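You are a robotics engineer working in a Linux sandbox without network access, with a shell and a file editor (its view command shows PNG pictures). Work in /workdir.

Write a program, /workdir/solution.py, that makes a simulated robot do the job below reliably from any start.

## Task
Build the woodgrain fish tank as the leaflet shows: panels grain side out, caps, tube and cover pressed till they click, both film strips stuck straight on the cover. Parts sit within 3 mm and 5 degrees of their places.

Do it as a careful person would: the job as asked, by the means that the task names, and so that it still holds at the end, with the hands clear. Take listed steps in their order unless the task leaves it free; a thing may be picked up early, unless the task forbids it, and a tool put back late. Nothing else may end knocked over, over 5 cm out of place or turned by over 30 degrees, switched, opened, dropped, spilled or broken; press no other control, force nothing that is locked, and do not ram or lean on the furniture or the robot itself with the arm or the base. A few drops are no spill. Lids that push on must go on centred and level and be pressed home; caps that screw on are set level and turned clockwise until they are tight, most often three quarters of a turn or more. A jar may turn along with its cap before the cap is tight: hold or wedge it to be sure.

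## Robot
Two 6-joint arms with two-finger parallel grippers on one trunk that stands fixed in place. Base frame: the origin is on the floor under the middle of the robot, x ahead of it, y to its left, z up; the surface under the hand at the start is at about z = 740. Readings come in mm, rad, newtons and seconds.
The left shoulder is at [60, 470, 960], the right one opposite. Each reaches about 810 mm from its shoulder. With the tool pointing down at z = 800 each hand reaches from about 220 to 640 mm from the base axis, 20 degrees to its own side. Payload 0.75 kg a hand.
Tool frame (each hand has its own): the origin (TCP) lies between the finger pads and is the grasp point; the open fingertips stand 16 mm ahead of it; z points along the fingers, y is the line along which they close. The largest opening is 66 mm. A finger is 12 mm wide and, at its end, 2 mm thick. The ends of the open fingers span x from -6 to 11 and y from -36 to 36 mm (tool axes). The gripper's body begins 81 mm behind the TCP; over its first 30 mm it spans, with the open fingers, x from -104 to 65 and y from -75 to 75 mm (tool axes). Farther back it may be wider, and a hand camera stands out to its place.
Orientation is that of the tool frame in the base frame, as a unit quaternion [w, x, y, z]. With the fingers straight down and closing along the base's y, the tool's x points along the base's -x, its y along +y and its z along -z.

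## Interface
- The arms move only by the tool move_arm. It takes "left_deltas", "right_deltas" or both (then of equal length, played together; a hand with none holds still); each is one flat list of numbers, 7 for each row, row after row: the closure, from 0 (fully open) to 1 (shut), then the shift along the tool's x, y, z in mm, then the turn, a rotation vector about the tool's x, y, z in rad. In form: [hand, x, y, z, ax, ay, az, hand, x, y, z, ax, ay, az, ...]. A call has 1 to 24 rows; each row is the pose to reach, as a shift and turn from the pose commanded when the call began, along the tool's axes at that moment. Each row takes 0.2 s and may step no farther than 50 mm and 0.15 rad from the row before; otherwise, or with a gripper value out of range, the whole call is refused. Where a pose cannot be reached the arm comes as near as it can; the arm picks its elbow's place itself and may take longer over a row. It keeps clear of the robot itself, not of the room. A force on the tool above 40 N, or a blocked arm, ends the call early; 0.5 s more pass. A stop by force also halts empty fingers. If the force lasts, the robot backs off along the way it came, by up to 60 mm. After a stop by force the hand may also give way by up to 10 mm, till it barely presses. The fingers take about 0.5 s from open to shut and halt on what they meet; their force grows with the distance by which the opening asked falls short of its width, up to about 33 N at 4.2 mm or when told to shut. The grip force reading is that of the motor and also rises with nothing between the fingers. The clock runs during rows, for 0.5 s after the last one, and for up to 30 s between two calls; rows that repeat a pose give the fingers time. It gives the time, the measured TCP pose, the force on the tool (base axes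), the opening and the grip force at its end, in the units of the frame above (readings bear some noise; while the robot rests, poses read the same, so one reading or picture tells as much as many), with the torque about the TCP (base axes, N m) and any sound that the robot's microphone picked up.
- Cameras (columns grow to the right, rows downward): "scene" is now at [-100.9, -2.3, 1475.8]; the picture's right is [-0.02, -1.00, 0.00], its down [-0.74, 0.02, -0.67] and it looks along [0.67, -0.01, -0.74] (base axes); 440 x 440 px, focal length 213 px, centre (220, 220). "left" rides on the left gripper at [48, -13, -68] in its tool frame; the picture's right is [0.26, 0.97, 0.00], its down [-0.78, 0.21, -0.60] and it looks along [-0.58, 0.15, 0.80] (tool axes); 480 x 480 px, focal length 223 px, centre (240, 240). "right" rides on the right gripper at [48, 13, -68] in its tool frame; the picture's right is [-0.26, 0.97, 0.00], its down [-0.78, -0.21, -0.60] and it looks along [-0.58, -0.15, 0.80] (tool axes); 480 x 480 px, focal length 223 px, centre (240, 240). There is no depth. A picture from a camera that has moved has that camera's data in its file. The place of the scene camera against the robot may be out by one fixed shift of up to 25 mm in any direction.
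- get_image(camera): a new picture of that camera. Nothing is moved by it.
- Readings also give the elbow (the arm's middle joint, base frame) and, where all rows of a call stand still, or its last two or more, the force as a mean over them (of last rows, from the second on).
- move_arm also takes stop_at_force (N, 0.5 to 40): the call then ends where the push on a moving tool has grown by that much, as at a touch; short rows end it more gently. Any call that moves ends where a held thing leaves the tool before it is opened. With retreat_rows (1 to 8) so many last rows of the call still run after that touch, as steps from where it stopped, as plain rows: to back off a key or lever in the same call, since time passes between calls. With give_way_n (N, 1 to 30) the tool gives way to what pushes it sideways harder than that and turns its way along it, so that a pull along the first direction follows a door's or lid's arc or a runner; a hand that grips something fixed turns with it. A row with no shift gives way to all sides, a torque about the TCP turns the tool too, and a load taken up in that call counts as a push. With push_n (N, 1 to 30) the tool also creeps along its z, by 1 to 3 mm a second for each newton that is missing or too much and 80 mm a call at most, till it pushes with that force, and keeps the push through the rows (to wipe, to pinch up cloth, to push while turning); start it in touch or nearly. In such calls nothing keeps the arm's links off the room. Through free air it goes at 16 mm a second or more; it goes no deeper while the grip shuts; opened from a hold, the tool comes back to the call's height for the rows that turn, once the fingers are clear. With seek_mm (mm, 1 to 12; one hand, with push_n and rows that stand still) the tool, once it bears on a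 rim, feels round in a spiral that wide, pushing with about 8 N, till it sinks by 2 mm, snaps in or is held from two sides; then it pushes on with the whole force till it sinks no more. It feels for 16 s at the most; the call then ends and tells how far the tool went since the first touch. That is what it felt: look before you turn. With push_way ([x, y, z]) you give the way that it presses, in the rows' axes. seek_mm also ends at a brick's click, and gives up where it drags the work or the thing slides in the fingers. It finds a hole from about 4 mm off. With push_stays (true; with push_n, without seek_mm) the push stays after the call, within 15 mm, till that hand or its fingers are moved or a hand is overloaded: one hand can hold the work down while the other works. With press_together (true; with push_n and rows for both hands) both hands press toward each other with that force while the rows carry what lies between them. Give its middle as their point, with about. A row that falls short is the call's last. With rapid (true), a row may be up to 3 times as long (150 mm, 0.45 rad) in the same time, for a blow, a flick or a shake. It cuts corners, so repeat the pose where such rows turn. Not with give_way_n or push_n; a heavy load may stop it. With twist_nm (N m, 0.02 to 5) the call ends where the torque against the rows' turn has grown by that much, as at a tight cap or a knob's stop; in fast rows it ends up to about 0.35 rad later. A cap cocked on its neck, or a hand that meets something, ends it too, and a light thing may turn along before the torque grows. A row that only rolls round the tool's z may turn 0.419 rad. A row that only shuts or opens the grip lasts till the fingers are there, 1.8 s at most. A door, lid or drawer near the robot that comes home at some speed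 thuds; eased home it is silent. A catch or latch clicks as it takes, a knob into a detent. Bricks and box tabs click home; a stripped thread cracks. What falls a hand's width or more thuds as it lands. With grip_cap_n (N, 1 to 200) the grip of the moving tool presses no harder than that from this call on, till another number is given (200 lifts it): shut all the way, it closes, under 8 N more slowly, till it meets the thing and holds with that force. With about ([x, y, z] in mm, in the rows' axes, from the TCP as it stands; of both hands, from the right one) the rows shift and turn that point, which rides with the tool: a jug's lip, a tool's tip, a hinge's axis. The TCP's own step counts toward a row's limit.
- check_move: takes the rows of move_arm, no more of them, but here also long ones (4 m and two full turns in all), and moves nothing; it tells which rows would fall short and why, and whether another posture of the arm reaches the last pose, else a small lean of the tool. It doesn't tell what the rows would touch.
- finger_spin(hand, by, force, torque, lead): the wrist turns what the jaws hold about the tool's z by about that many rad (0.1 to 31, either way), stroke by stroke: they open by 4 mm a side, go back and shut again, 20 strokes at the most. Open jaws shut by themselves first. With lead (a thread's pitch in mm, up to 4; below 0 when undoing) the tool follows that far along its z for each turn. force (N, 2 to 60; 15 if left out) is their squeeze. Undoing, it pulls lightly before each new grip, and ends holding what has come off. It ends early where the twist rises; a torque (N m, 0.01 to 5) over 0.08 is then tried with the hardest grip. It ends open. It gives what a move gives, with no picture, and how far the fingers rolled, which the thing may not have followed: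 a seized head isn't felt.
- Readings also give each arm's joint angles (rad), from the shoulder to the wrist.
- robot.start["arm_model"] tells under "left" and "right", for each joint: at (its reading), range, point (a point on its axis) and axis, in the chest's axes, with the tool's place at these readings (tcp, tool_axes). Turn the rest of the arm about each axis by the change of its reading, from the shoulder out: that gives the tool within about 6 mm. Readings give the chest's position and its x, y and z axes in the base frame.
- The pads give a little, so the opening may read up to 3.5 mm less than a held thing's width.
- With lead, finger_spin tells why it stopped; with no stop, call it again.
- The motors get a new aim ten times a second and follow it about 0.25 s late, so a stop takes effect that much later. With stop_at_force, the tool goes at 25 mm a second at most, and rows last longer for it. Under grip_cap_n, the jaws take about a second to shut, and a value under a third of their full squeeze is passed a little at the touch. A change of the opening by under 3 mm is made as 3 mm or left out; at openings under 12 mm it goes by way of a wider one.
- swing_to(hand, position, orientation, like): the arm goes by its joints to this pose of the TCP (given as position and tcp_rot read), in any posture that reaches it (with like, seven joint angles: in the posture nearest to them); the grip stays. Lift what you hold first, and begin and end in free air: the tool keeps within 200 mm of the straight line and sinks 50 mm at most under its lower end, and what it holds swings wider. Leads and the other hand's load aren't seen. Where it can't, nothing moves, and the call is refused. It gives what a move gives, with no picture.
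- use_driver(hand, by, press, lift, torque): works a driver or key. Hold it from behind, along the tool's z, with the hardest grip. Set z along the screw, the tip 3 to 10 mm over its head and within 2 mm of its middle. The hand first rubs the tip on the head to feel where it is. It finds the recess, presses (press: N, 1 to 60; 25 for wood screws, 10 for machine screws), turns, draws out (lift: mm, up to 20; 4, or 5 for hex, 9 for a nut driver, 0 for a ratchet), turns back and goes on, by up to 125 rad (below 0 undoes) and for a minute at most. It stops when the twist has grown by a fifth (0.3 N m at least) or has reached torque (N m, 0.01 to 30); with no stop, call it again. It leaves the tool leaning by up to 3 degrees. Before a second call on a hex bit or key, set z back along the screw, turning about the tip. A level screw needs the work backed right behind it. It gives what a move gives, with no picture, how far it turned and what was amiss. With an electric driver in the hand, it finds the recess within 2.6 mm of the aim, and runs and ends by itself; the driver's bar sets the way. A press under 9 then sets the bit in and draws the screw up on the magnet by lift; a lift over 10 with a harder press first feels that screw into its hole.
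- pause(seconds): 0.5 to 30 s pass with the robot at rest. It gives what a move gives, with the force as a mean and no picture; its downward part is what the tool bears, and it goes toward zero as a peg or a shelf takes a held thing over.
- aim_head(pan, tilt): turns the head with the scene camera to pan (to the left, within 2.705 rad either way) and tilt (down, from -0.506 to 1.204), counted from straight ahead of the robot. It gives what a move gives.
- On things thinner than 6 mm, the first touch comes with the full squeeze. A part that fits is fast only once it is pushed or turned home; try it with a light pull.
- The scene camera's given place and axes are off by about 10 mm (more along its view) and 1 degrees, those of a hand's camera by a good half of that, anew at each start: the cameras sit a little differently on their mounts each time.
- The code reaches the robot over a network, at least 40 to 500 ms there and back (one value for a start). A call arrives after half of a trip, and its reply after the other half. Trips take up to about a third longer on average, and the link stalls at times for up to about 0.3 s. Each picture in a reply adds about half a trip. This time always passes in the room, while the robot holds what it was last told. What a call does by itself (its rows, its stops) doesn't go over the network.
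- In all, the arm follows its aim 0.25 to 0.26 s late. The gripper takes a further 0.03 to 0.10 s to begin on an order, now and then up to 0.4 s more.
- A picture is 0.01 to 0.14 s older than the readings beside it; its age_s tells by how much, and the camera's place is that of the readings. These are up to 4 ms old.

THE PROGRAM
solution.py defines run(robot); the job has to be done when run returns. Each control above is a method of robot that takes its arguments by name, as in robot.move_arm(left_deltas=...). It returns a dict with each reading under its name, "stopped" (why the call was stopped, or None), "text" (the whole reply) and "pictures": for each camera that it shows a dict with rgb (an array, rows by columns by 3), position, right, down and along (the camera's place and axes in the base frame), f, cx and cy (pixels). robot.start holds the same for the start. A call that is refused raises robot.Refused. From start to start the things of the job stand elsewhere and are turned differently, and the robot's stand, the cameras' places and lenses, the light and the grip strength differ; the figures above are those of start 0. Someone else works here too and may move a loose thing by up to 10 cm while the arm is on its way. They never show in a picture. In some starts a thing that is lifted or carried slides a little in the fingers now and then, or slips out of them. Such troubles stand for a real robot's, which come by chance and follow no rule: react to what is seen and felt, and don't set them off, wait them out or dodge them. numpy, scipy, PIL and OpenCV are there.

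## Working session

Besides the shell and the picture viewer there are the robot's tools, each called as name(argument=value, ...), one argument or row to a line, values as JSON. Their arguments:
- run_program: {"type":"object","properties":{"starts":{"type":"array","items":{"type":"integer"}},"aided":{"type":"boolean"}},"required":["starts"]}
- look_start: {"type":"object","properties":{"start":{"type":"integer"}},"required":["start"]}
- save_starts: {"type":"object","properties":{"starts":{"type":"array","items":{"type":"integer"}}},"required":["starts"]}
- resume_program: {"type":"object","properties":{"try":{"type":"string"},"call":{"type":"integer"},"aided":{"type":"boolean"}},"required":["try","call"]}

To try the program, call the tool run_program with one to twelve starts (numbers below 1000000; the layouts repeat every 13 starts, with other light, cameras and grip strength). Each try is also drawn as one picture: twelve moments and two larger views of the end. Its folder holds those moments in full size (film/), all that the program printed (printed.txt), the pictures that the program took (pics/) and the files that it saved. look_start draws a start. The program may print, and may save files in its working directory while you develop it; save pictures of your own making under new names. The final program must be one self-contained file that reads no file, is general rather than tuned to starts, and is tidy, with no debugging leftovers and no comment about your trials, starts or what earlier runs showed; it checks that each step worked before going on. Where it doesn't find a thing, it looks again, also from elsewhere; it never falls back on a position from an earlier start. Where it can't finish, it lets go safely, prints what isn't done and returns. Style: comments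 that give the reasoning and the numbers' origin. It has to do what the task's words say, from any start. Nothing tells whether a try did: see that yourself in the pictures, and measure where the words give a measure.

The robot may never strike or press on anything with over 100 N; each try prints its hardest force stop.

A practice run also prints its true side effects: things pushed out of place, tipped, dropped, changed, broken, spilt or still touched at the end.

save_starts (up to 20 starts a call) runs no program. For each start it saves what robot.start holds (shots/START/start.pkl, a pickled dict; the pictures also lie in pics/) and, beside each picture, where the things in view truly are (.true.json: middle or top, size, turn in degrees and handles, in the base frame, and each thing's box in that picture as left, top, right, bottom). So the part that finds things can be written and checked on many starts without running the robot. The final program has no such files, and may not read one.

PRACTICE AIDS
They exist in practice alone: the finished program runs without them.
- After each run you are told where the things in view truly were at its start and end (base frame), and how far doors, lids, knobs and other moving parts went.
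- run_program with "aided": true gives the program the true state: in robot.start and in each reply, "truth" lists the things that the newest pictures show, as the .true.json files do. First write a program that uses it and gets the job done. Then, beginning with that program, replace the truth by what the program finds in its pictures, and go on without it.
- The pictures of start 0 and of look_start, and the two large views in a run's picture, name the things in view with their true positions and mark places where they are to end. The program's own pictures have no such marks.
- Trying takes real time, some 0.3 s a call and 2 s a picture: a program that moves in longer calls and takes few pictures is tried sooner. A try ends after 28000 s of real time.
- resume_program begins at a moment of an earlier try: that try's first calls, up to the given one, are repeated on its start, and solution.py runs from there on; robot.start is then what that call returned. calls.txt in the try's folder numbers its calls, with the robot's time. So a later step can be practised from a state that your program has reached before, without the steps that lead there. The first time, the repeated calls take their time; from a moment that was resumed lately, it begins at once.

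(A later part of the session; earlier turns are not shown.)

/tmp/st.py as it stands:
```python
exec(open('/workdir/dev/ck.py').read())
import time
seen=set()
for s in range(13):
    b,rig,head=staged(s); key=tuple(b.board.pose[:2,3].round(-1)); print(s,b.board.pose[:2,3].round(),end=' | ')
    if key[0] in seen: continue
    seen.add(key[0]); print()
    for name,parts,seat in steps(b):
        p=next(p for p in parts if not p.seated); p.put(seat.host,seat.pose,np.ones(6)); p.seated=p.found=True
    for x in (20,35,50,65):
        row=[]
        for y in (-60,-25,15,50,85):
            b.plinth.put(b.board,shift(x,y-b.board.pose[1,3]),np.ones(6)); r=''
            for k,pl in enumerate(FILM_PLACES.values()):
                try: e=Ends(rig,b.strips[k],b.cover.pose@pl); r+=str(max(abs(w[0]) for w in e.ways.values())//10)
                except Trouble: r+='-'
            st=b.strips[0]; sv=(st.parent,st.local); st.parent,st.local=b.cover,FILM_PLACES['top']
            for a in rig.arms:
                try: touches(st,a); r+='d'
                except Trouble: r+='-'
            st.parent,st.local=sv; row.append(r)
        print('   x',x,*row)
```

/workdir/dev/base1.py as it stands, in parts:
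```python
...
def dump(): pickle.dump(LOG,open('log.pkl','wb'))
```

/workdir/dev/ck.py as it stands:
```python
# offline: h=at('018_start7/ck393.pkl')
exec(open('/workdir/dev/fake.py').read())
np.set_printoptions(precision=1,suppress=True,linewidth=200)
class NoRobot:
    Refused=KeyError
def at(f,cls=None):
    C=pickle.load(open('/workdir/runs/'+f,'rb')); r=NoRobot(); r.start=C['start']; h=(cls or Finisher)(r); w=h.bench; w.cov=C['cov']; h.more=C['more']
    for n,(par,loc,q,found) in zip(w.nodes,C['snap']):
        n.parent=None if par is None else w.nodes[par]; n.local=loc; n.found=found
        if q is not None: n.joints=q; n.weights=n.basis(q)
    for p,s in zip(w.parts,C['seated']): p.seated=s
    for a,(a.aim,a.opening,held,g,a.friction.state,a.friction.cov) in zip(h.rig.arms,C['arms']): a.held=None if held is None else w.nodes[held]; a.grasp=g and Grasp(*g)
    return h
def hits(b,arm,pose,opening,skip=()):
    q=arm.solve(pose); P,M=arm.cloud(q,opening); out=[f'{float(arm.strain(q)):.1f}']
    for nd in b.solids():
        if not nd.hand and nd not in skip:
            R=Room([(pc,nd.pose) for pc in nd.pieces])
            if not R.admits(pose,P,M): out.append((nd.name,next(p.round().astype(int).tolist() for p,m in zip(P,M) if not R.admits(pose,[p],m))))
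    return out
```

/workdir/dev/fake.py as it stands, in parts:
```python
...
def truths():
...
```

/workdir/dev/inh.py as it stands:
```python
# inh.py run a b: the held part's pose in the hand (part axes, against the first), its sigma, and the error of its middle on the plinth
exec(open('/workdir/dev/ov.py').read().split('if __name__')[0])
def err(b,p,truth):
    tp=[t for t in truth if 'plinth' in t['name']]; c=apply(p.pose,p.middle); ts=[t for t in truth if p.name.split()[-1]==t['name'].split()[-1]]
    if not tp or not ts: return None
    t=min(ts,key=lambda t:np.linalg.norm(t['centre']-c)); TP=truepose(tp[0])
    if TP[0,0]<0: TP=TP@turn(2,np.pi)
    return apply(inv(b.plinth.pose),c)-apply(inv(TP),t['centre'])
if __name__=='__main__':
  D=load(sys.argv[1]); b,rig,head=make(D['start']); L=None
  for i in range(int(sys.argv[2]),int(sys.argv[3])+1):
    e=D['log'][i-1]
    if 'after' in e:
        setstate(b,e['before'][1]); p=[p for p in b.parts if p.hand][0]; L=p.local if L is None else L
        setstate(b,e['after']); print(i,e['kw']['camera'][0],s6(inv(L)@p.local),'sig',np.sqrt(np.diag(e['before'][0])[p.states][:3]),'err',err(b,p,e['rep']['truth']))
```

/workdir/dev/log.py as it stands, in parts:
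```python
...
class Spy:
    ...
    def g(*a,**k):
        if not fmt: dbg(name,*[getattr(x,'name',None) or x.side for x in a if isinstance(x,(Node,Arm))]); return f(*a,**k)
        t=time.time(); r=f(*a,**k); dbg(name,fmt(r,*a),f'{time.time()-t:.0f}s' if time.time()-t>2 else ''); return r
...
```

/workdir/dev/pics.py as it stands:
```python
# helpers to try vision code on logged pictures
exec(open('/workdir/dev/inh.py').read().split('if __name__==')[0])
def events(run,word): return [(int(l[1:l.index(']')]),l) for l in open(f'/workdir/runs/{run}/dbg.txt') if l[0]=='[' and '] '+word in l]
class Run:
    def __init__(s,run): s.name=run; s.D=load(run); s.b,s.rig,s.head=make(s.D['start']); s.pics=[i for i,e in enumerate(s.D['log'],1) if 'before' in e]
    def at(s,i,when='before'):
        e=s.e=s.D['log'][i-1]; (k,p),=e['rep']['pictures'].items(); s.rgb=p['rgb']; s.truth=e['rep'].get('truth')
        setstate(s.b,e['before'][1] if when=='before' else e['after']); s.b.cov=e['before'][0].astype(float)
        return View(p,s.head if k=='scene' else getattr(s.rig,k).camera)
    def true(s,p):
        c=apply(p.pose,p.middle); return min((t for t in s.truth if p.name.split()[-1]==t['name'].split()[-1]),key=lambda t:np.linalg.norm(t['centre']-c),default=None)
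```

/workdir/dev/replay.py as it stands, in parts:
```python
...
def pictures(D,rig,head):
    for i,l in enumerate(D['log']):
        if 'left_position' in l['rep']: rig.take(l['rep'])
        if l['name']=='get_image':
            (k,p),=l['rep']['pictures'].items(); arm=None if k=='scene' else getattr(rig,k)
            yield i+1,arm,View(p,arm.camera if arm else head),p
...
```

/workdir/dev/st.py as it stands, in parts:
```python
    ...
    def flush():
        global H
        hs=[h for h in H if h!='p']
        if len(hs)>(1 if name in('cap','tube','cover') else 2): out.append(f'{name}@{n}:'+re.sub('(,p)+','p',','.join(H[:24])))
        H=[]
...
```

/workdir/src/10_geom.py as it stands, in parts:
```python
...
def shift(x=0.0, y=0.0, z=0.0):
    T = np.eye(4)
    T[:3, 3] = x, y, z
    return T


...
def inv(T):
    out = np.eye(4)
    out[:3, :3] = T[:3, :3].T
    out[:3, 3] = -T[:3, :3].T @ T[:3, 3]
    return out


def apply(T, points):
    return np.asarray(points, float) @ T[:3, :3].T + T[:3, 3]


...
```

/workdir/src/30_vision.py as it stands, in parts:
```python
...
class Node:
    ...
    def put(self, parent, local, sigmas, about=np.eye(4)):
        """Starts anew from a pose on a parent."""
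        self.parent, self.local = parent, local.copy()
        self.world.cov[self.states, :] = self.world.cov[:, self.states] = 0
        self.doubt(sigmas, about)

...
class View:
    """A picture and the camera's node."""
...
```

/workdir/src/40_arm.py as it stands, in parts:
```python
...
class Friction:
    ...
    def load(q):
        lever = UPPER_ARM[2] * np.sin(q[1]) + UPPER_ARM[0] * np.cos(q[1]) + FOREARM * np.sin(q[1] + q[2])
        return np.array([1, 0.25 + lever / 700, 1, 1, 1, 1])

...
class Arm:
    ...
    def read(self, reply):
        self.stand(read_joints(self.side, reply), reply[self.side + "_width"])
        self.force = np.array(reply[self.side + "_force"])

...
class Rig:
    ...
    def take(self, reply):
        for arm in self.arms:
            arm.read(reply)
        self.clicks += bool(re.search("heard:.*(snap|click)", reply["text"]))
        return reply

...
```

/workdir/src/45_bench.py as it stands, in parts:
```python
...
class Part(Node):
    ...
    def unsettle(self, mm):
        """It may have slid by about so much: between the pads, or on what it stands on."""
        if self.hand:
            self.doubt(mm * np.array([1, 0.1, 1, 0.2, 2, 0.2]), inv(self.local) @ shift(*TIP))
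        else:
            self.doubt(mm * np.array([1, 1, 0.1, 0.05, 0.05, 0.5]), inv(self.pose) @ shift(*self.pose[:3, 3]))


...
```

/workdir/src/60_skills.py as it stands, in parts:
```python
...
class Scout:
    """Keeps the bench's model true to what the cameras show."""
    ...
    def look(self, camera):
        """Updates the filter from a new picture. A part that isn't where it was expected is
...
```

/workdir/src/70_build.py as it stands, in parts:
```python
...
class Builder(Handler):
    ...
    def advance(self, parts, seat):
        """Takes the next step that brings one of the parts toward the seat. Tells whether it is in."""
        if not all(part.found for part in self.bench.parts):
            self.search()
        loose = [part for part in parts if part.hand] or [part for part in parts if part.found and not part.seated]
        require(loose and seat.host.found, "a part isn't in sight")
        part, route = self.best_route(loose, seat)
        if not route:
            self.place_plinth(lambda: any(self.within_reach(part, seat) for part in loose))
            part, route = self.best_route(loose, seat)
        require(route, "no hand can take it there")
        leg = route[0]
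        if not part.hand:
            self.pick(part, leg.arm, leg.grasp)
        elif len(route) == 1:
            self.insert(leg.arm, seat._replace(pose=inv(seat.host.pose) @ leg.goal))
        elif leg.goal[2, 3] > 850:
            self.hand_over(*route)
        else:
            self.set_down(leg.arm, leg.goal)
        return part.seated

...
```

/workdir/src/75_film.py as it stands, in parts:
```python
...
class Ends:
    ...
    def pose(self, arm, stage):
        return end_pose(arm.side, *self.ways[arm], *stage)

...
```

run_program(
  starts=[45,46,47,48,49,50,51,2,7],
  aided=true,
)

```text
start 45: the program ran to its end; ended at 902 s after 477 calls; force stops 0; side effects: aq film0 is still touched; picture: runs/027_start45/film.png
truly, at the start (base frame, mm): fish tank plinth middle [545.0, 19.0, 777.0], turned -85.0 degrees; long woodgrain panel middle [444.0, 280.0, 777.0], turned -90.0 degrees; long woodgrain panel middle [482.0, 280.0, 777.0], turned -90.0 degrees; short woodgrain panel middle [368.0, 280.0, 777.0], turned -90.0 degrees; short woodgrain panel middle [406.0, 280.0, 777.0], turned -90.0 degrees; small clear tank middle [587.0, 270.0, 809.0], turned -90.0 degrees; small tank hood middle [627.0, -358.0, 764.0], turned 102.0 degrees; small woodgrain film strip middle [360.0, 0.0, 772.0], turned -90.0 degrees; small woodgrain film strip middle [415.0, 0.0, 772.0], turned -90.0 degrees; corner cap middle [327.0, -169.0, 758.0], turned -146.0 degrees; corner cap middle [559.0, -188.0, 758.0], turned -172.0 degrees; corner cap middle [492.0, -154.0, 758.0], turned 127.0 degrees; corner cap middle [618.0, -175.0, 758.0], turned -91.0 degrees; lamp tube middle [385.0, -300.0, 768.0], turned -90.0 degrees; light cover middle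 [467.0, -300.0, 764.0], turned -90.0 degrees; waxed film block middle [388.0, 0.0, 761.0], turned -90.0 degrees
truly, at the end (base frame, mm): fish tank plinth middle [513.0, 9.0, 777.0], turned -91.0 degrees; long woodgrain panel middle [581.0, 8.0, 777.0], turned 89.0 degrees; long woodgrain panel middle [446.0, 11.0, 777.0], turned -91.0 degrees; short woodgrain panel middle [515.0, 116.0, 777.0], turned 179.0 degrees; short woodgrain panel middle [512.0, -97.0, 777.0], turned -1.0 degrees; small clear tank middle [513.0, 9.0, 817.0], turned -91.0 degrees; small tank hood middle [512.0, 8.0, 887.0], turned -91.0 degrees; small woodgrain film strip middle [335.0, -370.0, 951.0], turned -118.0 degrees; small woodgrain film strip middle [415.0, 0.0, 772.0], turned -90.0 degrees; corner cap middle [583.0, 116.0, 807.0], turned -69.0 degrees; corner cap middle [579.0, -99.0, 807.0], turned 52.0 degrees; corner cap middle [444.0, -97.0, 807.0], turned -21.0 degrees; light cover middle [542.0, 8.0, 896.0], turned -91.0 degrees; wooden tube rest middle [386.0, -300.0, 761.0], turned -90.0 degrees; wooden panel stand middle [421.0, 281.0, 758.0], turned -90.0 degrees
.found and not part.seated}
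                        ~~~~~~~~^^^^^^
KeyError: <<run_path>.Part object at 0x7effc91092b0>

calls 477 pics 143 real 1247 in calls 1153

start 46: the program ran to its end; ended at 651 s after 341 calls; force stops 0; side effects: aq cap2 is still touched; picture: runs/027_start46/film.png
truly, at the start (base frame, mm): fish tank plinth middle [531.0, 50.0, 777.0], turned -94.0 degrees; long woodgrain panel middle [394.0, 330.0, 777.0], turned -90.0 degrees; long woodgrain panel middle [432.0, 330.0, 777.0], turned -90.0 degrees; short woodgrain panel middle [318.0, 330.0, 777.0], turned -90.0 degrees; short woodgrain panel middle [356.0, 330.0, 777.0], turned -90.0 degrees; small clear tank middle [537.0, 320.0, 809.0], turned -90.0 degrees; small tank hood middle [572.0, -307.0, 764.0], turned -83.0 degrees; small woodgrain film strip middle [310.0, 50.0, 772.0], turned -90.0 degrees; small woodgrain film strip middle [365.0, 50.0, 772.0], turned -90.0 degrees; corner cap middle [276.0, -162.0, 758.0], turned -51.0 degrees; corner cap middle [478.0, -156.0, 758.0], turned 42.0 degrees; corner cap middle [544.0, -163.0, 758.0], turned 115.0 degrees; corner cap middle [501.0, -98.0, 758.0], turned -176.0 degrees; lamp tube middle [335.0, -250.0, 768.0], turned -90.0 degrees; light cover middle [417.0, -250.0, 764.0], turned -90.0 degrees; waxed film block middle [338.0, 50.0, 761.0], turned -90.0 degrees
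truly, at the end (base frame, mm): fish tank plinth middle [456.0, 21.0, 777.0], turned -86.0 degrees; long woodgrain panel middle [522.0, 26.0, 777.0], turned 94.0 degrees; long woodgrain panel middle [389.0, 17.0, 777.0], turned -86.0 degrees; short woodgrain panel middle [463.0, -86.0, 777.0], turned 4.0 degrees; short woodgrain panel middle [449.0, 128.0, 777.0], turned -176.0 degrees; small clear tank middle [537.0, 320.0, 809.0], turned -90.0 degrees; small tank hood middle [572.0, -307.0, 764.0], turned -83.0 degrees; small woodgrain film strip middle [308.0, 49.0, 772.0], turned -89.0 degrees; small woodgrain film strip middle [363.0, 50.0, 772.0], turned -89.0 degrees; corner cap middle [516.0, 133.0, 807.0], turned 60.0 degrees; corner cap middle [383.0, 125.0, 880.0], turned 89.0 degrees; lamp tube middle [335.0, -250.0, 768.0], turned -90.0 degrees; light cover middle [417.0, -250.0, 764.0], turned -90.0 degrees; waxed film block middle [336.0, 49.0, 761.0], turned -89.0 degrees; green project board middle [445.0, 50.0, 744.0], turned -90.0 degrees; wooden panel stand middle [374.0, 330.0, 758.0], turned -90.0 degrees
Gave up: the cap has turned in the fingers. Not done: the front left cap, the front right cap, the tank, the hood, the tube, the cover, laying the film strip on the top, pressing the film strip on the top, laying the film strip on the slope, pressing the film strip on the slope.
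The right hand isn't put away: no place to set down the cap.
calls 341 pics 101 real 980 in calls 900

start 47: the program ran to its end; ended at 981 s after 528 calls; force stops 0; side effects: none; picture: runs/027_start47/film.png
truly, at the start (base frame, mm): fish tank plinth middle [565.0, 31.0, 777.0], turned 88.0 degrees; long woodgrain panel middle [444.0, 330.0, 777.0], turned -90.0 degrees; long woodgrain panel middle [482.0, 330.0, 777.0], turned -90.0 degrees; short woodgrain panel middle [368.0, 330.0, 777.0], turned -90.0 degrees; short woodgrain panel middle [406.0, 330.0, 777.0], turned -90.0 degrees; small clear tank middle [587.0, 320.0, 809.0], turned -90.0 degrees; small tank hood middle [612.0, -297.0, 764.0], turned -96.0 degrees; small woodgrain film strip middle [360.0, 50.0, 772.0], turned -90.0 degrees; small woodgrain film strip middle [415.0, 50.0, 772.0], turned -90.0 degrees; corner cap middle [373.0, -40.0, 758.0], turned -10.0 degrees; corner cap middle [415.0, -102.0, 758.0], turned -90.0 degrees; corner cap middle [615.0, -139.0, 758.0], turned 172.0 degrees; corner cap middle [576.0, -116.0, 758.0], turned 153.0 degrees; lamp tube middle [385.0, -250.0, 768.0], turned -90.0 degrees; light cover middle [467.0, -250.0, 764.0], turned -90.0 degrees; waxed film block middle [388.0, 50.0, 761.0], turned -90.0 degrees
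truly, at the end (base frame, mm): fish tank plinth middle [508.0, 10.0, 777.0], turned 90.0 degrees; long woodgrain panel middle [574.0, 10.0, 777.0], turned 90.0 degrees; long woodgrain panel middle [441.0, 10.0, 777.0], turned -90.0 degrees; short woodgrain panel middle [508.0, 117.0, 777.0], turned -180.0 degrees; short woodgrain panel middle [508.0, -96.0, 777.0], turned 0.0 degrees; small clear tank middle [508.0, 10.0, 817.0], turned -90.0 degrees; small tank hood middle [577.0, -310.0, 764.0], turned -90.0 degrees; small woodgrain film strip middle [360.0, 50.0, 772.0], turned -90.0 degrees; small woodgrain film strip middle [415.0, 50.0, 772.0], turned -90.0 degrees; corner cap middle [575.0, 118.0, 807.0], turned -39.0 degrees; corner cap middle [440.0, 118.0, 807.0], turned 147.0 degrees; lamp tube middle [385.0, -250.0, 768.0], turned -90.0 degrees; light cover middle [467.0, -250.0, 764.0], turned -90.0 degrees; wooden panel stand middle [427.0, 330.0, 758.0], turned -90.0 degrees; wooden tube rest middle [385.0, -250.0, 761.0], turned -90.0 degrees; folded teal t-shirt middle [529.0, -719.0, 769.0], turned -89.0 degrees
Gave up: the hood won't go home. Not done: the hood, the tube, the cover, laying the film strip on the top, pressing the film strip on the top, laying the film strip on the slope, pressing the film strip on the slope.
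calls 528 pics 177 real 1430 in calls 1335

start 48: the program ran to its end; ended at 1035 s after 551 calls; force stops 0; side effects: none; picture: runs/027_start48/film.png
truly, at the start (base frame, mm): fish tank plinth middle [483.0, 58.0, 777.0], turned 87.0 degrees; long woodgrain panel middle [395.0, 324.0, 777.0], turned -90.0 degrees; long woodgrain panel middle [433.0, 324.0, 777.0], turned -90.0 degrees; short woodgrain panel middle [319.0, 324.0, 777.0], turned -90.0 degrees; short woodgrain panel middle [357.0, 324.0, 777.0], turned -90.0 degrees; small clear tank middle [538.0, 313.0, 809.0], turned -90.0 degrees; small tank hood middle [538.0, -257.0, 764.0], turned -90.0 degrees; small woodgrain film strip middle [309.0, 44.0, 772.0], turned -90.0 degrees; small woodgrain film strip middle [364.0, 44.0, 772.0], turned -90.0 degrees; corner cap middle [287.0, -153.0, 758.0], turned 79.0 degrees; corner cap middle [385.0, -129.0, 758.0], turned 89.0 degrees; corner cap middle [566.0, -88.0, 758.0], turned 179.0 degrees; corner cap middle [439.0, -131.0, 758.0], turned 167.0 degrees; lamp tube middle [333.0, -256.0, 768.0], turned -90.0 degrees; light cover middle [415.0, -256.0, 764.0], turned -90.0 degrees; waxed film block middle [337.0, 44.0, 761.0], turned -90.0 degrees
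truly, at the end (base frame, mm): fish tank plinth middle [464.0, 44.0, 777.0], turned 90.0 degrees; long woodgrain panel middle [397.0, 44.0, 777.0], turned -90.0 degrees; short woodgrain panel middle [464.0, -63.0, 777.0], turned 0.0 degrees; short woodgrain panel middle [463.0, 151.0, 777.0], turned 180.0 degrees; small clear tank middle [464.0, 43.0, 817.0], turned -90.0 degrees; small tank hood middle [464.0, 42.0, 887.0], turned -90.0 degrees; small woodgrain film strip middle [505.0, 44.0, 911.0], turned -90.0 degrees; small woodgrain film strip middle [476.0, 43.0, 900.0], turned -90.0 degrees; corner cap middle [396.0, 151.0, 807.0], turned 146.0 degrees; light cover middle [494.0, 42.0, 896.0], turned -90.0 degrees; wooden panel stand middle [391.0, 323.0, 758.0], turned -90.0 degrees; wooden tube rest middle [334.0, -256.0, 761.0], turned -91.0 degrees; folded teal t-shirt middle [479.0, -719.0, 769.0], turned -89.0 degrees; folded teal t-shirt middle [496.0, -714.0, 749.0], turned -91.0 degrees
The fish tank is built.
calls 551 pics 147 real 1476 in calls 1383

start 49: the program ran to its end; ended at 865 s after 427 calls; force stops 0; side effects: aq cover is still touched; picture: runs/027_start49/film.png
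truly, at the start (base frame, mm): fish tank plinth middle [500.0, 50.0, 777.0], turned -90.0 degrees; long woodgrain panel middle [394.0, 330.0, 777.0], turned -90.0 degrees; long woodgrain panel middle [432.0, 330.0, 777.0], turned -90.0 degrees; short woodgrain panel middle [318.0, 330.0, 777.0], turned -90.0 degrees; short woodgrain panel middle [356.0, 330.0, 777.0], turned -90.0 degrees; small clear tank middle [537.0, 320.0, 809.0], turned -90.0 degrees; small tank hood middle [590.0, -252.0, 764.0], turned -5.0 degrees; small woodgrain film strip middle [310.0, 50.0, 772.0], turned -90.0 degrees; small woodgrain film strip middle [365.0, 50.0, 772.0], turned -90.0 degrees; corner cap middle [286.0, -157.0, 758.0], turned 114.0 degrees; corner cap middle [426.0, -113.0, 758.0], turned -43.0 degrees; corner cap middle [525.0, -123.0, 758.0], turned 102.0 degrees; corner cap middle [471.0, -126.0, 758.0], turned 11.0 degrees; lamp tube middle [335.0, -250.0, 768.0], turned -90.0 degrees; light cover middle [417.0, -250.0, 764.0], turned -90.0 degrees; wooden tube rest middle [335.0, -250.0, 761.0], turned -90.0 degrees
truly, at the end (base frame, mm): fish tank plinth middle [458.0, 14.0, 777.0], turned -89.0 degrees; long woodgrain panel middle [391.0, 14.0, 777.0], turned -89.0 degrees; short woodgrain panel middle [456.0, 121.0, 777.0], turned -179.0 degrees; small clear tank middle [457.0, 13.0, 817.0], turned -90.0 degrees; small tank hood middle [457.0, 13.0, 887.0], turned -89.0 degrees; small woodgrain film strip middle [310.0, 50.0, 772.0], turned -90.0 degrees; small woodgrain film strip middle [365.0, 50.0, 772.0], turned -90.0 degrees; corner cap middle [524.0, 122.0, 807.0], turned -142.0 degrees; corner cap middle [391.0, -94.0, 807.0], turned 165.0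 degrees; lamp tube middle [492.0, 13.0, 892.0], turned -89.0 degrees; light cover middle [487.0, 9.0, 955.0], turned -88.0 degrees; green project board middle [445.0, 50.0, 744.0], turned -90.0 degrees; waxed film block middle [337.0, 50.0, 761.0], turned -90.0 degrees; woodgrain fish tank leaflet middle [774.0, 80.0, 873.0], turned -89.0 degrees; wooden panel stand middle [376.0, 330.0, 758.0], turned -90.0 degrees; wooden tube rest middle [336.0, -250.0, 761.0], turned -90.0 degrees
Gave up: no hand can take it there. Not done: the cover, laying the film strip on the top, pressing the film strip on the top, laying the film strip on the slope, pressing the film strip on the slope.
The right hand isn't put away: no place to set down the cover.
calls 427 pics 128 real 1223 in calls 1122

start 50: the program ran to its end; ended at 1026 s after 500 calls; force stops 0; side effects: aq film0 is still touched; picture: runs/027_start50/film.png
truly, at the start (base frame, mm): fish tank plinth middle [500.0, 50.0, 777.0], turned -90.0 degrees; long woodgrain panel middle [394.0, 330.0, 777.0], turned -90.0 degrees; long woodgrain panel middle [432.0, 330.0, 777.0], turned -90.0 degrees; short woodgrain panel middle [318.0, 330.0, 777.0], turned -90.0 degrees; short woodgrain panel middle [356.0, 330.0, 777.0], turned -90.0 degrees; small clear tank middle [537.0, 320.0, 809.0], turned -90.0 degrees; small tank hood middle [641.0, -266.0, 763.0], turned 5.0 degrees; small woodgrain film strip middle [310.0, 50.0, 772.0], turned -90.0 degrees; small woodgrain film strip middle [365.0, 50.0, 772.0], turned -90.0 degrees; corner cap middle [356.0, -74.0, 758.0], turned -114.0 degrees; corner cap middle [513.0, -93.0, 758.0], turned -157.0 degrees; corner cap middle [422.0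, -114.0, 758.0], turned -76.0 degrees; corner cap middle [596.0, -125.0, 758.0], turned 163.0 degrees; lamp tube middle [335.0, -250.0, 768.0], turned -90.0 degrees; light cover middle [451.0, -264.0, 764.0], turned 101.0 degrees; waxed film block middle [338.0, 50.0, 761.0], turned -90.0 degrees
truly, at the end (base frame, mm): fish tank plinth middle [459.0, 26.0, 777.0], turned -90.0 degrees; long woodgrain panel middle [526.0, 26.0, 777.0], turned 90.0 degrees; long woodgrain panel middle [392.0, 26.0, 777.0], turned -90.0 degrees; short woodgrain panel middle [459.0, -80.0, 777.0], turned 0.0 degrees; short woodgrain panel middle [459.0, 133.0, 777.0], turned 180.0 degrees; small clear tank middle [459.0, 25.0, 817.0], turned -90.0 degrees; small tank hood middle [458.0, 24.0, 887.0], turned -90.0 degrees; small woodgrain film strip middle [500.0, 25.0, 927.0], turned -90.0 degrees; small woodgrain film strip middle [364.0, 50.0, 772.0], turned -90.0 degrees; corner cap middle [527.0, 133.0, 807.0], turned -57.0 degrees; corner cap middle [526.0, -82.0, 807.0], turned -137.0 degrees; light cover middle [488.0, 24.0, 896.0], turned -90.0 degrees; green project board middle [445.0, 50.0, 744.0], turned -90.0 degrees; waxed film block middle [337.0, 50.0, 761.0], turned -90.0 degrees; woodgrain fish tank leaflet middle [771.0, 60.0, 873.0], turned -101.0 degrees; wooden panel stand middle [376.0, 330.0, 758.0], turned -90.0 degrees
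.found and not part.seated}
                        ~~~~~~~~^^^^^^
KeyError: <<run_path>.Part object at 0x7f92e4b152b0>

calls 500 pics 150 real 1378 in calls 1274

start 51: the program ran to its end; ended at 1329 s after 592 calls; force stops 0; side effects: aq cap3 is still touched; picture: runs/027_start51/film.png
truly, at the start (base frame, mm): fish tank plinth middle [550.0, 0.0, 777.0], turned -90.0 degrees; long woodgrain panel middle [444.0, 280.0, 777.0], turned -90.0 degrees; long woodgrain panel middle [482.0, 280.0, 777.0], turned -90.0 degrees; short woodgrain panel middle [368.0, 280.0, 777.0], turned -90.0 degrees; short woodgrain panel middle [406.0, 280.0, 777.0], turned -90.0 degrees; small clear tank middle [587.0, 270.0, 809.0], turned -90.0 degrees; small tank hood middle [669.0, -363.0, 764.0], turned -58.0 degrees; small woodgrain film strip middle [360.0, 0.0, 772.0], turned -90.0 degrees; small woodgrain film strip middle [415.0, 0.0, 772.0], turned -90.0 degrees; corner cap middle [329.0, -261.0, 758.0], turned 141.0 degrees; corner cap middle [397.0, -194.0, 758.0], turned -180.0 degrees; corner cap middle [393.0, -143.0, 758.0], turned -158.0 degrees; corner cap middle [631.0, -152.0, 758.0], turned -153.0 degrees; lamp tube middle [385.0, -300.0, 768.0], turned -90.0 degrees; light cover middle [467.0, -300.0, 764.0], turned -90.0 degrees; wooden tube rest middle [385.0, -300.0, 761.0], turned -90.0 degrees
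truly, at the end (base frame, mm): fish tank plinth middle [506.0, 0.0, 777.0], turned -88.0 degrees; long woodgrain panel middle [572.0, 2.0, 777.0], turned 92.0 degrees; long woodgrain panel middle [439.0, -1.0, 777.0], turned -88.0 degrees; short woodgrain panel middle [503.0, 108.0, 777.0], turned -178.0 degrees; short woodgrain panel middle [509.0, -106.0, 777.0], turned 2.0 degrees; small clear tank middle [587.0, 270.0, 809.0], turned -90.0 degrees; small tank hood middle [670.0, -363.0, 764.0], turned -58.0 degrees; small woodgrain film strip middle [359.0, -1.0, 772.0], turned -90.0 degrees; small woodgrain film strip middle [414.0, -1.0, 772.0], turned -90.0 degrees; corner cap middle [435.0, 106.0, 808.0], turned -143.0 degrees; corner cap middle [570.0, 110.0, 807.0], turned -99.0 degrees; corner cap middle [429.0, 113.0, 879.0], turned -169.0 degrees; lamp tube middle [385.0, -300.0, 768.0], turned -90.0 degrees; light cover middle [467.0, -300.0, 764.0], turned -90.0 degrees; waxed film block middle [387.0, -1.0, 761.0], turned -90.0 degrees; green project board middle [495.0, 0.0, 744.0], turned -90.0 degrees
Gave up: the cap has turned in the fingers. Not done: the front left cap, the front right cap, the tank, the hood, the tube, the cover, laying the film strip on the top, pressing the film strip on the top, laying the film strip on the slope, pressing the film strip on the slope.
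The right hand isn't put away: no place to set down the cap.
calls 592 pics 184 real 1941 in calls 1779

start 2: the program ran to its end; ended at 1226 s after 540 calls; force stops 0; side effects: none; picture: runs/027_start2/film.png
truly, at the start (base frame, mm): fish tank plinth middle [500.0, 50.0, 777.0], turned -90.0 degrees; long woodgrain panel middle [394.0, 330.0, 777.0], turned -90.0 degrees; long woodgrain panel middle [432.0, 330.0, 777.0], turned -90.0 degrees; short woodgrain panel middle [318.0, 330.0, 777.0], turned -90.0 degrees; short woodgrain panel middle [356.0, 330.0, 777.0], turned -90.0 degrees; small clear tank middle [537.0, 320.0, 809.0], turned -90.0 degrees; small tank hood middle [540.0, -250.0, 764.0], turned -90.0 degrees; small woodgrain film strip middle [310.0, 50.0, 772.0], turned -90.0 degrees; small woodgrain film strip middle [365.0, 50.0, 772.0], turned -90.0 degrees; corner cap middle [366.0, 191.0, 758.0], turned 52.0 degrees; corner cap middle [359.0, -83.0, 758.0], turned 98.0 degrees; corner cap middle [415.0, -102.0, 758.0], turned -90.0 degrees; corner cap middle [364.0, -127.0, 758.0], turned 159.0 degrees; lamp tube middle [335.0, -250.0, 768.0], turned -90.0 degrees; light cover middle [417.0, -250.0, 764.0], turned -90.0 degrees; waxed film block middle [338.0, 50.0, 761.0], turned -90.0 degrees
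truly, at the end (base frame, mm): fish tank plinth middle [461.0, 30.0, 777.0], turned -90.0 degrees; long woodgrain panel middle [394.0, 30.0, 777.0], turned -90.0 degrees; short woodgrain panel middle [460.0, -77.0, 777.0], turned 0.0 degrees; short woodgrain panel middle [460.0, 137.0, 777.0], turned 180.0 degrees; small clear tank middle [460.0, 29.0, 817.0], turned -90.0 degrees; small tank hood middle [459.0, 28.0, 887.0], turned -90.0 degrees; small woodgrain film strip middle [500.0, 28.0, 912.0], turned -90.0 degrees; small woodgrain film strip middle [472.0, 26.0, 900.0], turned -90.0 degrees; corner cap middle [393.0, 137.0, 807.0], turned 39.0 degrees; light cover middle [489.0, 28.0, 896.0], turned -90.0 degrees; wooden panel stand middle [376.0, 330.0, 758.0], turned -90.0 degrees; wooden tube rest middle [337.0, -250.0, 761.0], turned -90.0 degrees; folded teal t-shirt middle [479.0, -719.0, 769.0], turned -89.0 degrees; folded teal t-shirt middle [496.0, -714.0, 749.0], turned -91.0 degrees
The fish tank is built.
calls 540 pics 145 real 1653 in calls 1565

start 7: the program ran to its end; ended at 1177 s after 598 calls; force stops 0; side effects: none; picture: runs/027_start7/film.png
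truly, at the start (base frame, mm): fish tank plinth middle [531.0, 50.0, 777.0], turned -94.0 degrees; long woodgrain panel middle [394.0, 330.0, 777.0], turned -90.0 degrees; long woodgrain panel middle [432.0, 330.0, 777.0], turned -90.0 degrees; short woodgrain panel middle [318.0, 330.0, 777.0], turned -90.0 degrees; short woodgrain panel middle [356.0, 330.0, 777.0], turned -90.0 degrees; small clear tank middle [537.0, 320.0, 809.0], turned -90.0 degrees; small tank hood middle [572.0, -307.0, 764.0], turned -83.0 degrees; small woodgrain film strip middle [310.0, 50.0, 772.0], turned -90.0 degrees; small woodgrain film strip middle [365.0, 50.0, 772.0], turned -90.0 degrees; corner cap middle [276.0, -162.0, 758.0], turned -51.0 degrees; corner cap middle [478.0, -156.0, 758.0], turned 42.0 degrees; corner cap middle [544.0, -163.0, 758.0], turned 115.0 degrees; corner cap middle [501.0, -98.0, 758.0], turned -176.0 degrees; lamp tube middle [335.0, -250.0, 768.0], turned -90.0 degrees; light cover middle [417.0, -250.0, 764.0], turned -90.0 degrees; waxed film block middle [338.0, 50.0, 761.0], turned -90.0 degrees
truly, at the end (base frame, mm): fish tank plinth middle [481.0, 17.0, 777.0], turned -91.0 degrees; long woodgrain panel middle [414.0, 18.0, 777.0], turned -91.0 degrees; short woodgrain panel middle [479.0, -91.0, 777.0], turned -1.0 degrees; short woodgrain panel middle [482.0, 124.0, 777.0], turned 179.0 degrees; small clear tank middle [480.0, 16.0, 817.0], turned -91.0 degrees; small tank hood middle [479.0, 15.0, 887.0], turned -91.0 degrees; small woodgrain film strip middle [521.0, 16.0, 911.0], turned -91.0 degrees; small woodgrain film strip middle [492.0, 15.0, 900.0], turned -91.0 degrees; corner cap middle [415.0, 125.0, 807.0], turned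 94.0 degrees; light cover middle [509.0, 15.0, 896.0], turned -91.0 degrees; wooden panel stand middle [377.0, 330.0, 758.0], turned -90.0 degrees; wooden tube rest middle [335.0, -250.0, 761.0], turned -90.0 degrees; folded teal t-shirt middle [479.0, -719.0, 769.0], turned -89.0 degrees; folded teal t-shirt middle [496.0, -714.0, 749.0], turned -91.0 degrees
The fish tank is built.
calls 598 pics 165 real 1635 in calls 1528
```

```bash
cd /workdir && sed -i "s/if len(hs)>(1 if name in('cap','tube','cover') else 2)/if len(hs)>(1 if name in('cap','tube','cover') else 3)/" dev/st.py && python3 dev/st.py 027 | cut -c1-900
```

```text
2 | cap@237:7p,2,1p | !no clear way@459
7 | cap@180:7p,2,2p | cap@209:8p,3,3p | lost cap@235 | cap@272:9p,9p,3,3p | hood@328:4p,3,3p,5,2p,3,2p,3,3 | >> 7 (right hand): the held thing left the tool; the commanded@401 | !stopped on the way@401 | !no room for a hand at the film str@506
45 | long@61:26p,5,5,26p,6,6,28p,3,3 | lost panel@132 | cap@208:8p,2,2p | cap@298:8p,8p,2,2p | lost strip@470 | nostrip@470 | !the film strip has slipped out@470 | >> 7 (right hand): the arm was blocked; the commanded pose is @473 | !stopped on the way@473 | >> 6 (left hand): the held thing left the tool; the commanded @474 | !stopped on the way@474
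46 | cap@242:8p,2,2p,5p | !the cap won't go home@303 | !the cap has turned in the fingers@312 | !no place to set down the cap@341
47 | !no clear way@7 | lost panel@121 | !the short panel won't go home@198 | cap@227:8p,2,2p | cap@317:8p,3,3p | hood@373:3p,2,3p,3,3p,2,3,3p,2,3 | !the hood won't go home@405 | hood@406:3p,3,3,4p,4p,4p,3,3,4p,3p,3p | !the hood won't go home@443 | hood@444:4p,3p,3p,3p,3p,3,3,3p,2,2p | !the hood won't go home@484 | hood@485:2p,6,4p,2,2p,7,2p,4 | !the hood won't go home@517
48 | long@76:40,28p,0,0 | cap@287:8p,8p,2,1p | !missed the cover@396
49 | cap@180:9p,9p,2,2p | cap@272:8p,2,2p | cover@385:2p,3p,3p,2 | !the cover won't go home@425 | !no hand can take it there@426 | !no place to set down the cover@427
50 | !no clear way@85 | lost strip@182 | cap@223:9p,8p,2,2p | cap@289:10p,10p,9p,9p,2,2p | hood@366:2p,3,2p,4,3p,2,2p,4 | !the hood won't go home@398 | lost strip@499
51 | !the long panel has turned in the f@82 | long@105:31p,5,5,27p,2,2 | cap@242:9p,8p,2,2p | cap@274:10p,9p,9p,9p,9p,2,2p | >> 3 (right hand): the held thing left the tool; the commanded@330 | !the cap has turned in the fingers@334 | cap@392:22p,21p,22p,21p,20p,20,20,21p,21p,21 | !the cap won't go home@444 | cap@462:23p,24p,21p,20p,21p,20,20,20p,19p,20 | !the cap won't go home@515 | !the cap has turned in the fingers@540 | !no place to set down the cap@592
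```

```bash
cd /workdir && cat > dev/hs.py <<'E'
# hs.py run a b: each height estimate beside the true pose of part and host
exec(open('/workdir/dev/pics.py').read())
R=Run(sys.argv[1]); b=R.b
for i,l in events(R.name,''):
    if not int(sys.argv[2])<=i<=int(sys.argv[3]): continue
    if '] height' in l and i in R.pics:
        R.at(i,'after'); p=[p for p in b.parts if p.hand][0]; host={'hood':b.tank,'cover':b.hood,'tube':b.hood}.get(p.name,b.plinth); t,h=R.true(p),R.true(host)
        print(' '.join(l.split()),'| true',*[f"{np.array(x['centre']).astype(int)} {x['yaw']:.0f} t{x['tilt']} err {apply(q.pose,q.middle)-x['centre']}" for x,q in ((t,p),(h,host)) if x])
    elif '] push' in l or 'TROUBLE' in l or '>>' in l: print(' '.join(l.split())[:100])
E
python3 dev/hs.py 027_start47 373 398; echo;  python3 dev/hs.py 027_start49 385 412
```

```text
[383] height 2.8 at [-0.4 -0.4 1.8 -0.5 0.1 0.1] +-0.9 | true [509  11 887] -90 t0 err [-8.2 -0.5  2.1] [509  11 817] -90 t0 err [-7.9  0.3 -0.3]
[384] push 4 tip [470.7 11. 894. ] force [-4.8 -3.9 6.3] 6s
[385] push 6 tip [470.8 11.1 894. ] force [ 0.5 -1.3 10.8] 2s
[386] height 2.6 at [-0.3 -0.7 1.7 -0.5 0. -0. ] +-0.7 | true [509  11 887] -90 t0 err [-8.1 -0.6  1.9] [509  11 817] -90 t0 err [-7.8  0.3 -0.3]
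[387] push 3 tip [470.7 11.2 893.9] force [-2.3 -1.2 8.3] 3s
[388] push 0 tip [470.6 11. 894.2] force [-1. -0.5 -2. ] 2s
[389] height 2.7 at [-0.4 -0.5 2. -0.4 0. 0.1] +-0.8 | true [509  11 888] -90 t0 err [-8.2 -0.6  1.2] [509  11 817] -90 t0 err [-7.9  0.2 -0.3]
[394] height 2.8 at [ 0.5 -0.5 2. -0.5 0. -0.4] +-0.7 | true [510  11 887] -91 t0 err [-8.2 -0.4  2.2] [509  11 817] -90 t0 err [-7.8  0.6 -0.3]
[395] push 4 tip [471.4 11.5 893.9] force [-3.9 -3.8 6.7] 6s
[396] push 6 tip [471.4 11.6 893.8] force [ 2.6 2.3 11.7] 2s
[397] height 2.9 at [ 0.3 -0.7 2. -0.5 -0. -0.4] +-0.8 | true [509  11 887] -91 t0 err [-7.5 -0.6  2.2] [509  11 817] -90 t0 err [-7.8  0.5 -0.3]

[394] height 2.5 at [-0.5 0.9 2.1 -0.2 -0.1 -0.2] +-0.9 | true [488  12 899] -89 t1 err [-0.4  3.2  1.5] [458  14 887] -89 t0 err [0.1 0.  2.8]
[395] push 3 tip [487.4 12.5 896.5] force [3.7 1.3 8.1] 3s
[396] push 8 tip [487.3 12.1 896.4] force [ 2.7 2.2 12.2] 3s
[397] push 12 tip [487.2 12. 896.4] force [ 6. 4.6 17.2] 3s
[398] push 16 tip [487.2 12. 896.4] force [ 6.8 5.7 18.3] 3s
[399] push 20 tip [487. 11.9 896.3] force [ 3.6 4.4 19.6] 3s
[400] push 24 tip [486.8 11.6 896.3] force [ 3.2 3.2 22.3] 3s
[401] push 28 tip [486. 10.9 895.7] force [ 5.1 5.1 24.2] 3s
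[402] push 32 tip [486.1 10.3 895. ] force [11.6 9.5 28.6] 3s
[403] push 0 tip [486.1 10.3 895.2] force [ 0.3 0.3 -0.8] 3s
[408] height 2.7 at [-0.3 0.4 1.8 -0.6 0. -0.1] +-0.9 | true [488  11 899] -89 t1 err [-0.6  3.4  1.1] [457  14 887] -89 t0 err [ 0.7 -0.5  2.8]
[409] push 3 tip [487.1 11.1 894.4] force [ 5.2 3.4 11.6] 3s
[410] push 8 tip [487. 11. 894.4] force [ 5.1 3.8 11.9] 2s
[411] push 12 tip [486.9 10.9 894.4] force [ 3.7 3.3 14.5] 3s
[412] push 16 tip [486.7 10.6 894.3] force [ 7. 6.5 18. ] 3s
```

```bash
cd /workdir && python3 dev/inh.py 027_start49 385 394; python3 dev/ov.py 027_start47 1 660 383:held:130 && cp v/a.png v/b.png; python3 dev/ov.py 027_start49 1 660 394:held:130; python3 -c "
import cv2,numpy as np; cv2.imwrite('v/a.png',np.hstack([cv2.imread('v/b.png'),cv2.imread('v/a.png')]))"
```

```text
385 r [ 0.1  0.5  0.5 -0.  -0.2  0.1] sig [0.5 1.5 1.5] err [ 1.4  0.6 -0.1]
387 r [ 0.1  0.7  0.4 -0.1 -0.3  0.1] sig [0.2 1.3 1.1] err [0.4 1.9 0.1]
389 l [ 0.   2.4 -0.1 -0.3  0.3  0. ] sig [0.1 0.9 0.4] err [ 0.6  4.2 -0.6]
391 r [-0.   2.3 -0.2 -0.3  0.6  0. ] sig [0.1 0.3 0.3] err [ 0.8  3.9 -1.3]
392 l [-0.   2.4 -0.2 -0.3  0.5  0. ] sig [0.1 0.3 0.2] err [ 0.6  4.  -1.2]
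394 l [ 0.   2.7 -0.4 -0.6  0.5 -0.1] sig [0.1 1.1 1. ] err [ 0.2  5.  -0.7]
```

View /workdir/v/a.png

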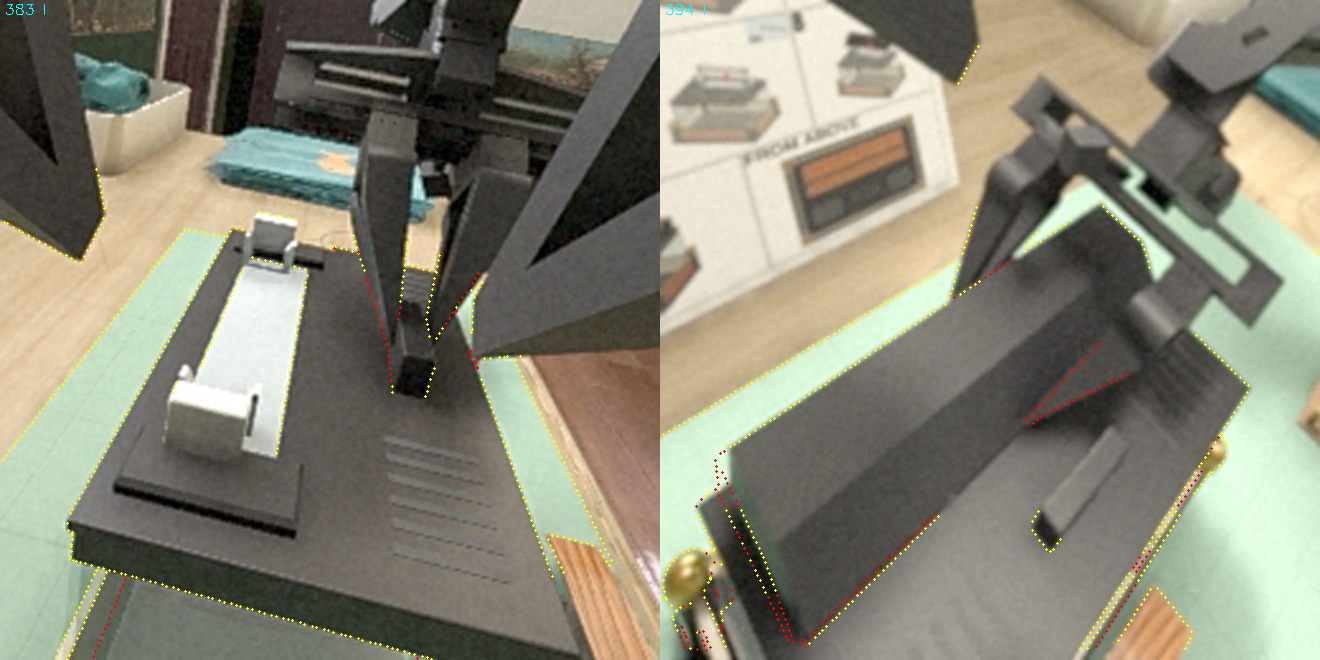

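```bash
cd /workdir && cat > dev/rp.py <<'E'
# rp.py tag runs...: replays the filter (present src, plus the patch file in $P) on logged pictures; errors go to /tmp/rp_tag_*.pkl
exec(open('/workdir/dev/pics.py').read())
for _p in os.environ.get('P','').split(): exec(open(_p).read())
def host_of(b,p): return {'hood':b.tank,'cover':b.hood,'tube':b.hood}.get(p.name,b.plinth)
def rel_err(R,p):
    h=host_of(R.b,p); t,u=R.true(p),R.true(h)
    if t and u: return ((apply(p.pose,p.middle)-t['centre'])-(apply(h.pose,h.middle)-u['centre']))@(p.pose[:3,:3] if 'panel' in p.name else np.eye(3))
def replay(name,hook=None):
    R=Run(name); b,rig,D=R.b,R.rig,R.D; ev=lambda w:[i for i,_ in events(name,w)]; nxt=lambda a:min((p for p in R.pics if p>a),default=0)
    first=nxt(ev('===== 1 ')[0]); end=min(ev('===== 14')+[9999]); H,S=set(ev('height')),set(ev('SEATED')); T={nxt(a) for w in('insert','set_down','hand_over') for a in ev(w)}
    aims={max(p for p in R.pics if p<min(h for h in H if h>a)) for a in ev('insert') if any(h>a for h in H)}
    sc=Scout.__new__(Scout); sc.bench,sc.rig=b,rig; out=[]; prev=None
    for i,e in enumerate(D['log'],1):
        if i>end: break
        if 'left_position' in e['rep']: rig.take(e['rep'])
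        if i<first or 'before' not in e: continue
        if prev is None: R.at(i)
        else:
            for n,(par,loc,q,found),old in zip(b.nodes,e['before'][1],prev['after']):
                if isinstance(n,Part):
                    n.found=found
                    if par!=old[0] or (found and not old[3]):
                        n.put(b.nodes[par],loc,np.zeros(6)); b.cov[n.states,n.states]=e['before'][0][n.states,n.states]
                        n.seated=i in S and not n.hand
                        if n.seated and 'SEAT_SIG' in globals(): n.put(n.parent,loc,SEAT_SIG,inv(loc)@shift(*loc[:3,3]))
        for a in rig.arms: a.held=next((p for p in b.parts if p.parent is a.tool),None)
        held=[a.held for a in rig.arms if a.held]
        if i in H or i in T: [p.unsettle(1) for p in held]
        if i in H or i in S: b.plinth.unsettle(1.5)
        (k,p),=e['rep']['pictures'].items(); cam=R.head if k=='scene' else getattr(rig,k).camera; R.truth=e['rep']['truth']; R.rgb=p['rgb']
        was=[q for q in b.parts if q.found]; sc.picture=lambda c:View(p,c); v=sc.look(cam); prev=e
        if hook: hook(R,i,v)
        out+=[(name,i,'lost',q.name,None) for q in was if not q.found]
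        if held and (i in aims or i in H) and (x:=rel_err(R,held[0])) is not None: out.append((name,i,'aim' if i in aims else 'height',held[0].name,x))
    return out
def report(O):
    for kind in('aim','height'):
        for n in('long panel','short panel','cap','tank','hood','tube','cover'):
            G={}
            for o in O:
                if o[2:4]==(kind,n): G.setdefault(o[0],[]).append(o[4])
            X=np.array([x for g in G.values() for x in g[:4 if n=='cap' else 2]])
            if len(X): print(f'{kind[0]} {n[:5]:5}',*[f'{m:+.1f}/{s:.1f}/{mx:.1f}' for m,s,mx in zip(np.median(X,0),np.abs(X).mean(0),np.abs(X).max(0))],end=' | ' if kind=='aim' and 0 else '\n') if kind=='aim' else print(f'{n[:5]} z {np.median(X[:,2]):+.1f}/{np.abs(X[:,2]).max():.1f}',end=' ')
    print('\nlost',[(o[0][9:],o[1],o[3][-5:]) for o in O if o[2]=='lost'][:14],sum(o[2]=='lost' for o in O))
    print('bad aims',[(o[0][9:],o[1],o[3][:5],*o[4][:2].round().astype(int).tolist()) for o in O if o[2]=='aim' and np.abs(o[4][:2]).max()>2.2][:14])
if __name__=='__main__':
    import multiprocessing as mp
    runs=[os.path.basename(r) for a in sys.argv[2:] for r in sorted(glob.glob(f'/workdir/runs/{a}*'))]
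    with mp.Pool(2,maxtasksperchild=1) as pool: O=sum(pool.map(replay,runs,1),[])
    pickle.dump(O,open(f'/tmp/rp_{sys.argv[1]}.pkl','wb')); report(O)
E
time python3 dev/rp.py base 026 027; python3 - <<'E'
import pickle
T=pickle.load(open('/workdir/dev/truths.pkl','rb'))[2]
print({t['name'][-8:]:t['size'] for t in T})
E
```

```text
a long  -0.5/1.6/14.9 -0.1/6.8/97.1 +0.2/1.1/5.5
a short -0.6/7.0/97.1 -0.5/1.3/13.9 +0.2/0.4/1.6
a cap   -0.1/0.7/4.8 +0.1/5.3/92.8 +0.4/0.6/2.5
a tank  -0.3/0.4/1.1 -0.6/1.0/2.7 +0.1/0.6/1.7
a hood  +0.3/0.6/1.7 -0.1/0.4/1.1 +1.7/1.7/2.7
a tube  +0.8/0.7/1.5 +0.5/0.6/1.4 +1.7/1.8/2.8
a cover +0.1/0.3/0.6 -0.0/0.5/2.2 -1.5/1.4/1.9
long  z +0.1/3.0 short z -0.1/1.4 cap z +0.3/2.3 tank z +0.1/1.3 hood z +1.8/2.6 tube z +1.1/3.0 cover z -1.3/1.9 
lost [('39', 248, 'strip'), ('40', 117, 'panel'), ('42', 101, 'panel'), ('42', 157, 'hood'), ('43', 123, 'panel'), ('44', 42, 'linth'), ('44', 44, 'linth'), ('44', 53, 'linth'), ('44', 55, 'linth'), ('44', 57, 'linth'), ('44', 58, 'linth'), ('44', 60, 'linth'), ('44', 64, 'linth'), ('44', 67, 'linth')] 226
bad aims [('39', 71, 'long ', -3, 0), ('39', 349, 'cap', -1, 3), ('43', 318, 'tank', -1, -3), ('44', 58, 'long ', 15, 94), ('44', 86, 'long ', -15, -97), ('44', 124, 'short', -97, 14), ('44', 163, 'short', 94, -1), ('44', 189, 'cap', -1, -93), ('44', 221, 'cap', 5, -88), ('44', 270, 'cap', 0, -92), ('49', 392, 'cover', 0, 2)]
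{'k plinth': [230.0, 150.0, 56.0], 'in panel': [121.0, 4.0, 40.0], 'ear tank': [200.0, 120.0, 120.0], 'ank hood': [204.0, 124.0, 31.0], 'lm strip': [176.0, 27.0, 1.0], 'rner cap': [16.0, 16.0, 19.0], 'amp tube': [136.0, 16.0, 16.0], 'ht cover': [190.0, 56.0, 30.0], 'lm block': [120.0, 80.0, 24.0], 'ube rest': [100.0, 36.0, 25.0], ' t-shirt': [286.0, 372.0, 20.0], 'el stand': [100.0, 144.0, 18.0], 'ct board': [860.0, 340.0, 9.0], ' leaflet': [420.0, 193.0, 265.0]}
real	3m53.592s
user	7m29.013s
sys	0m5.145s
```

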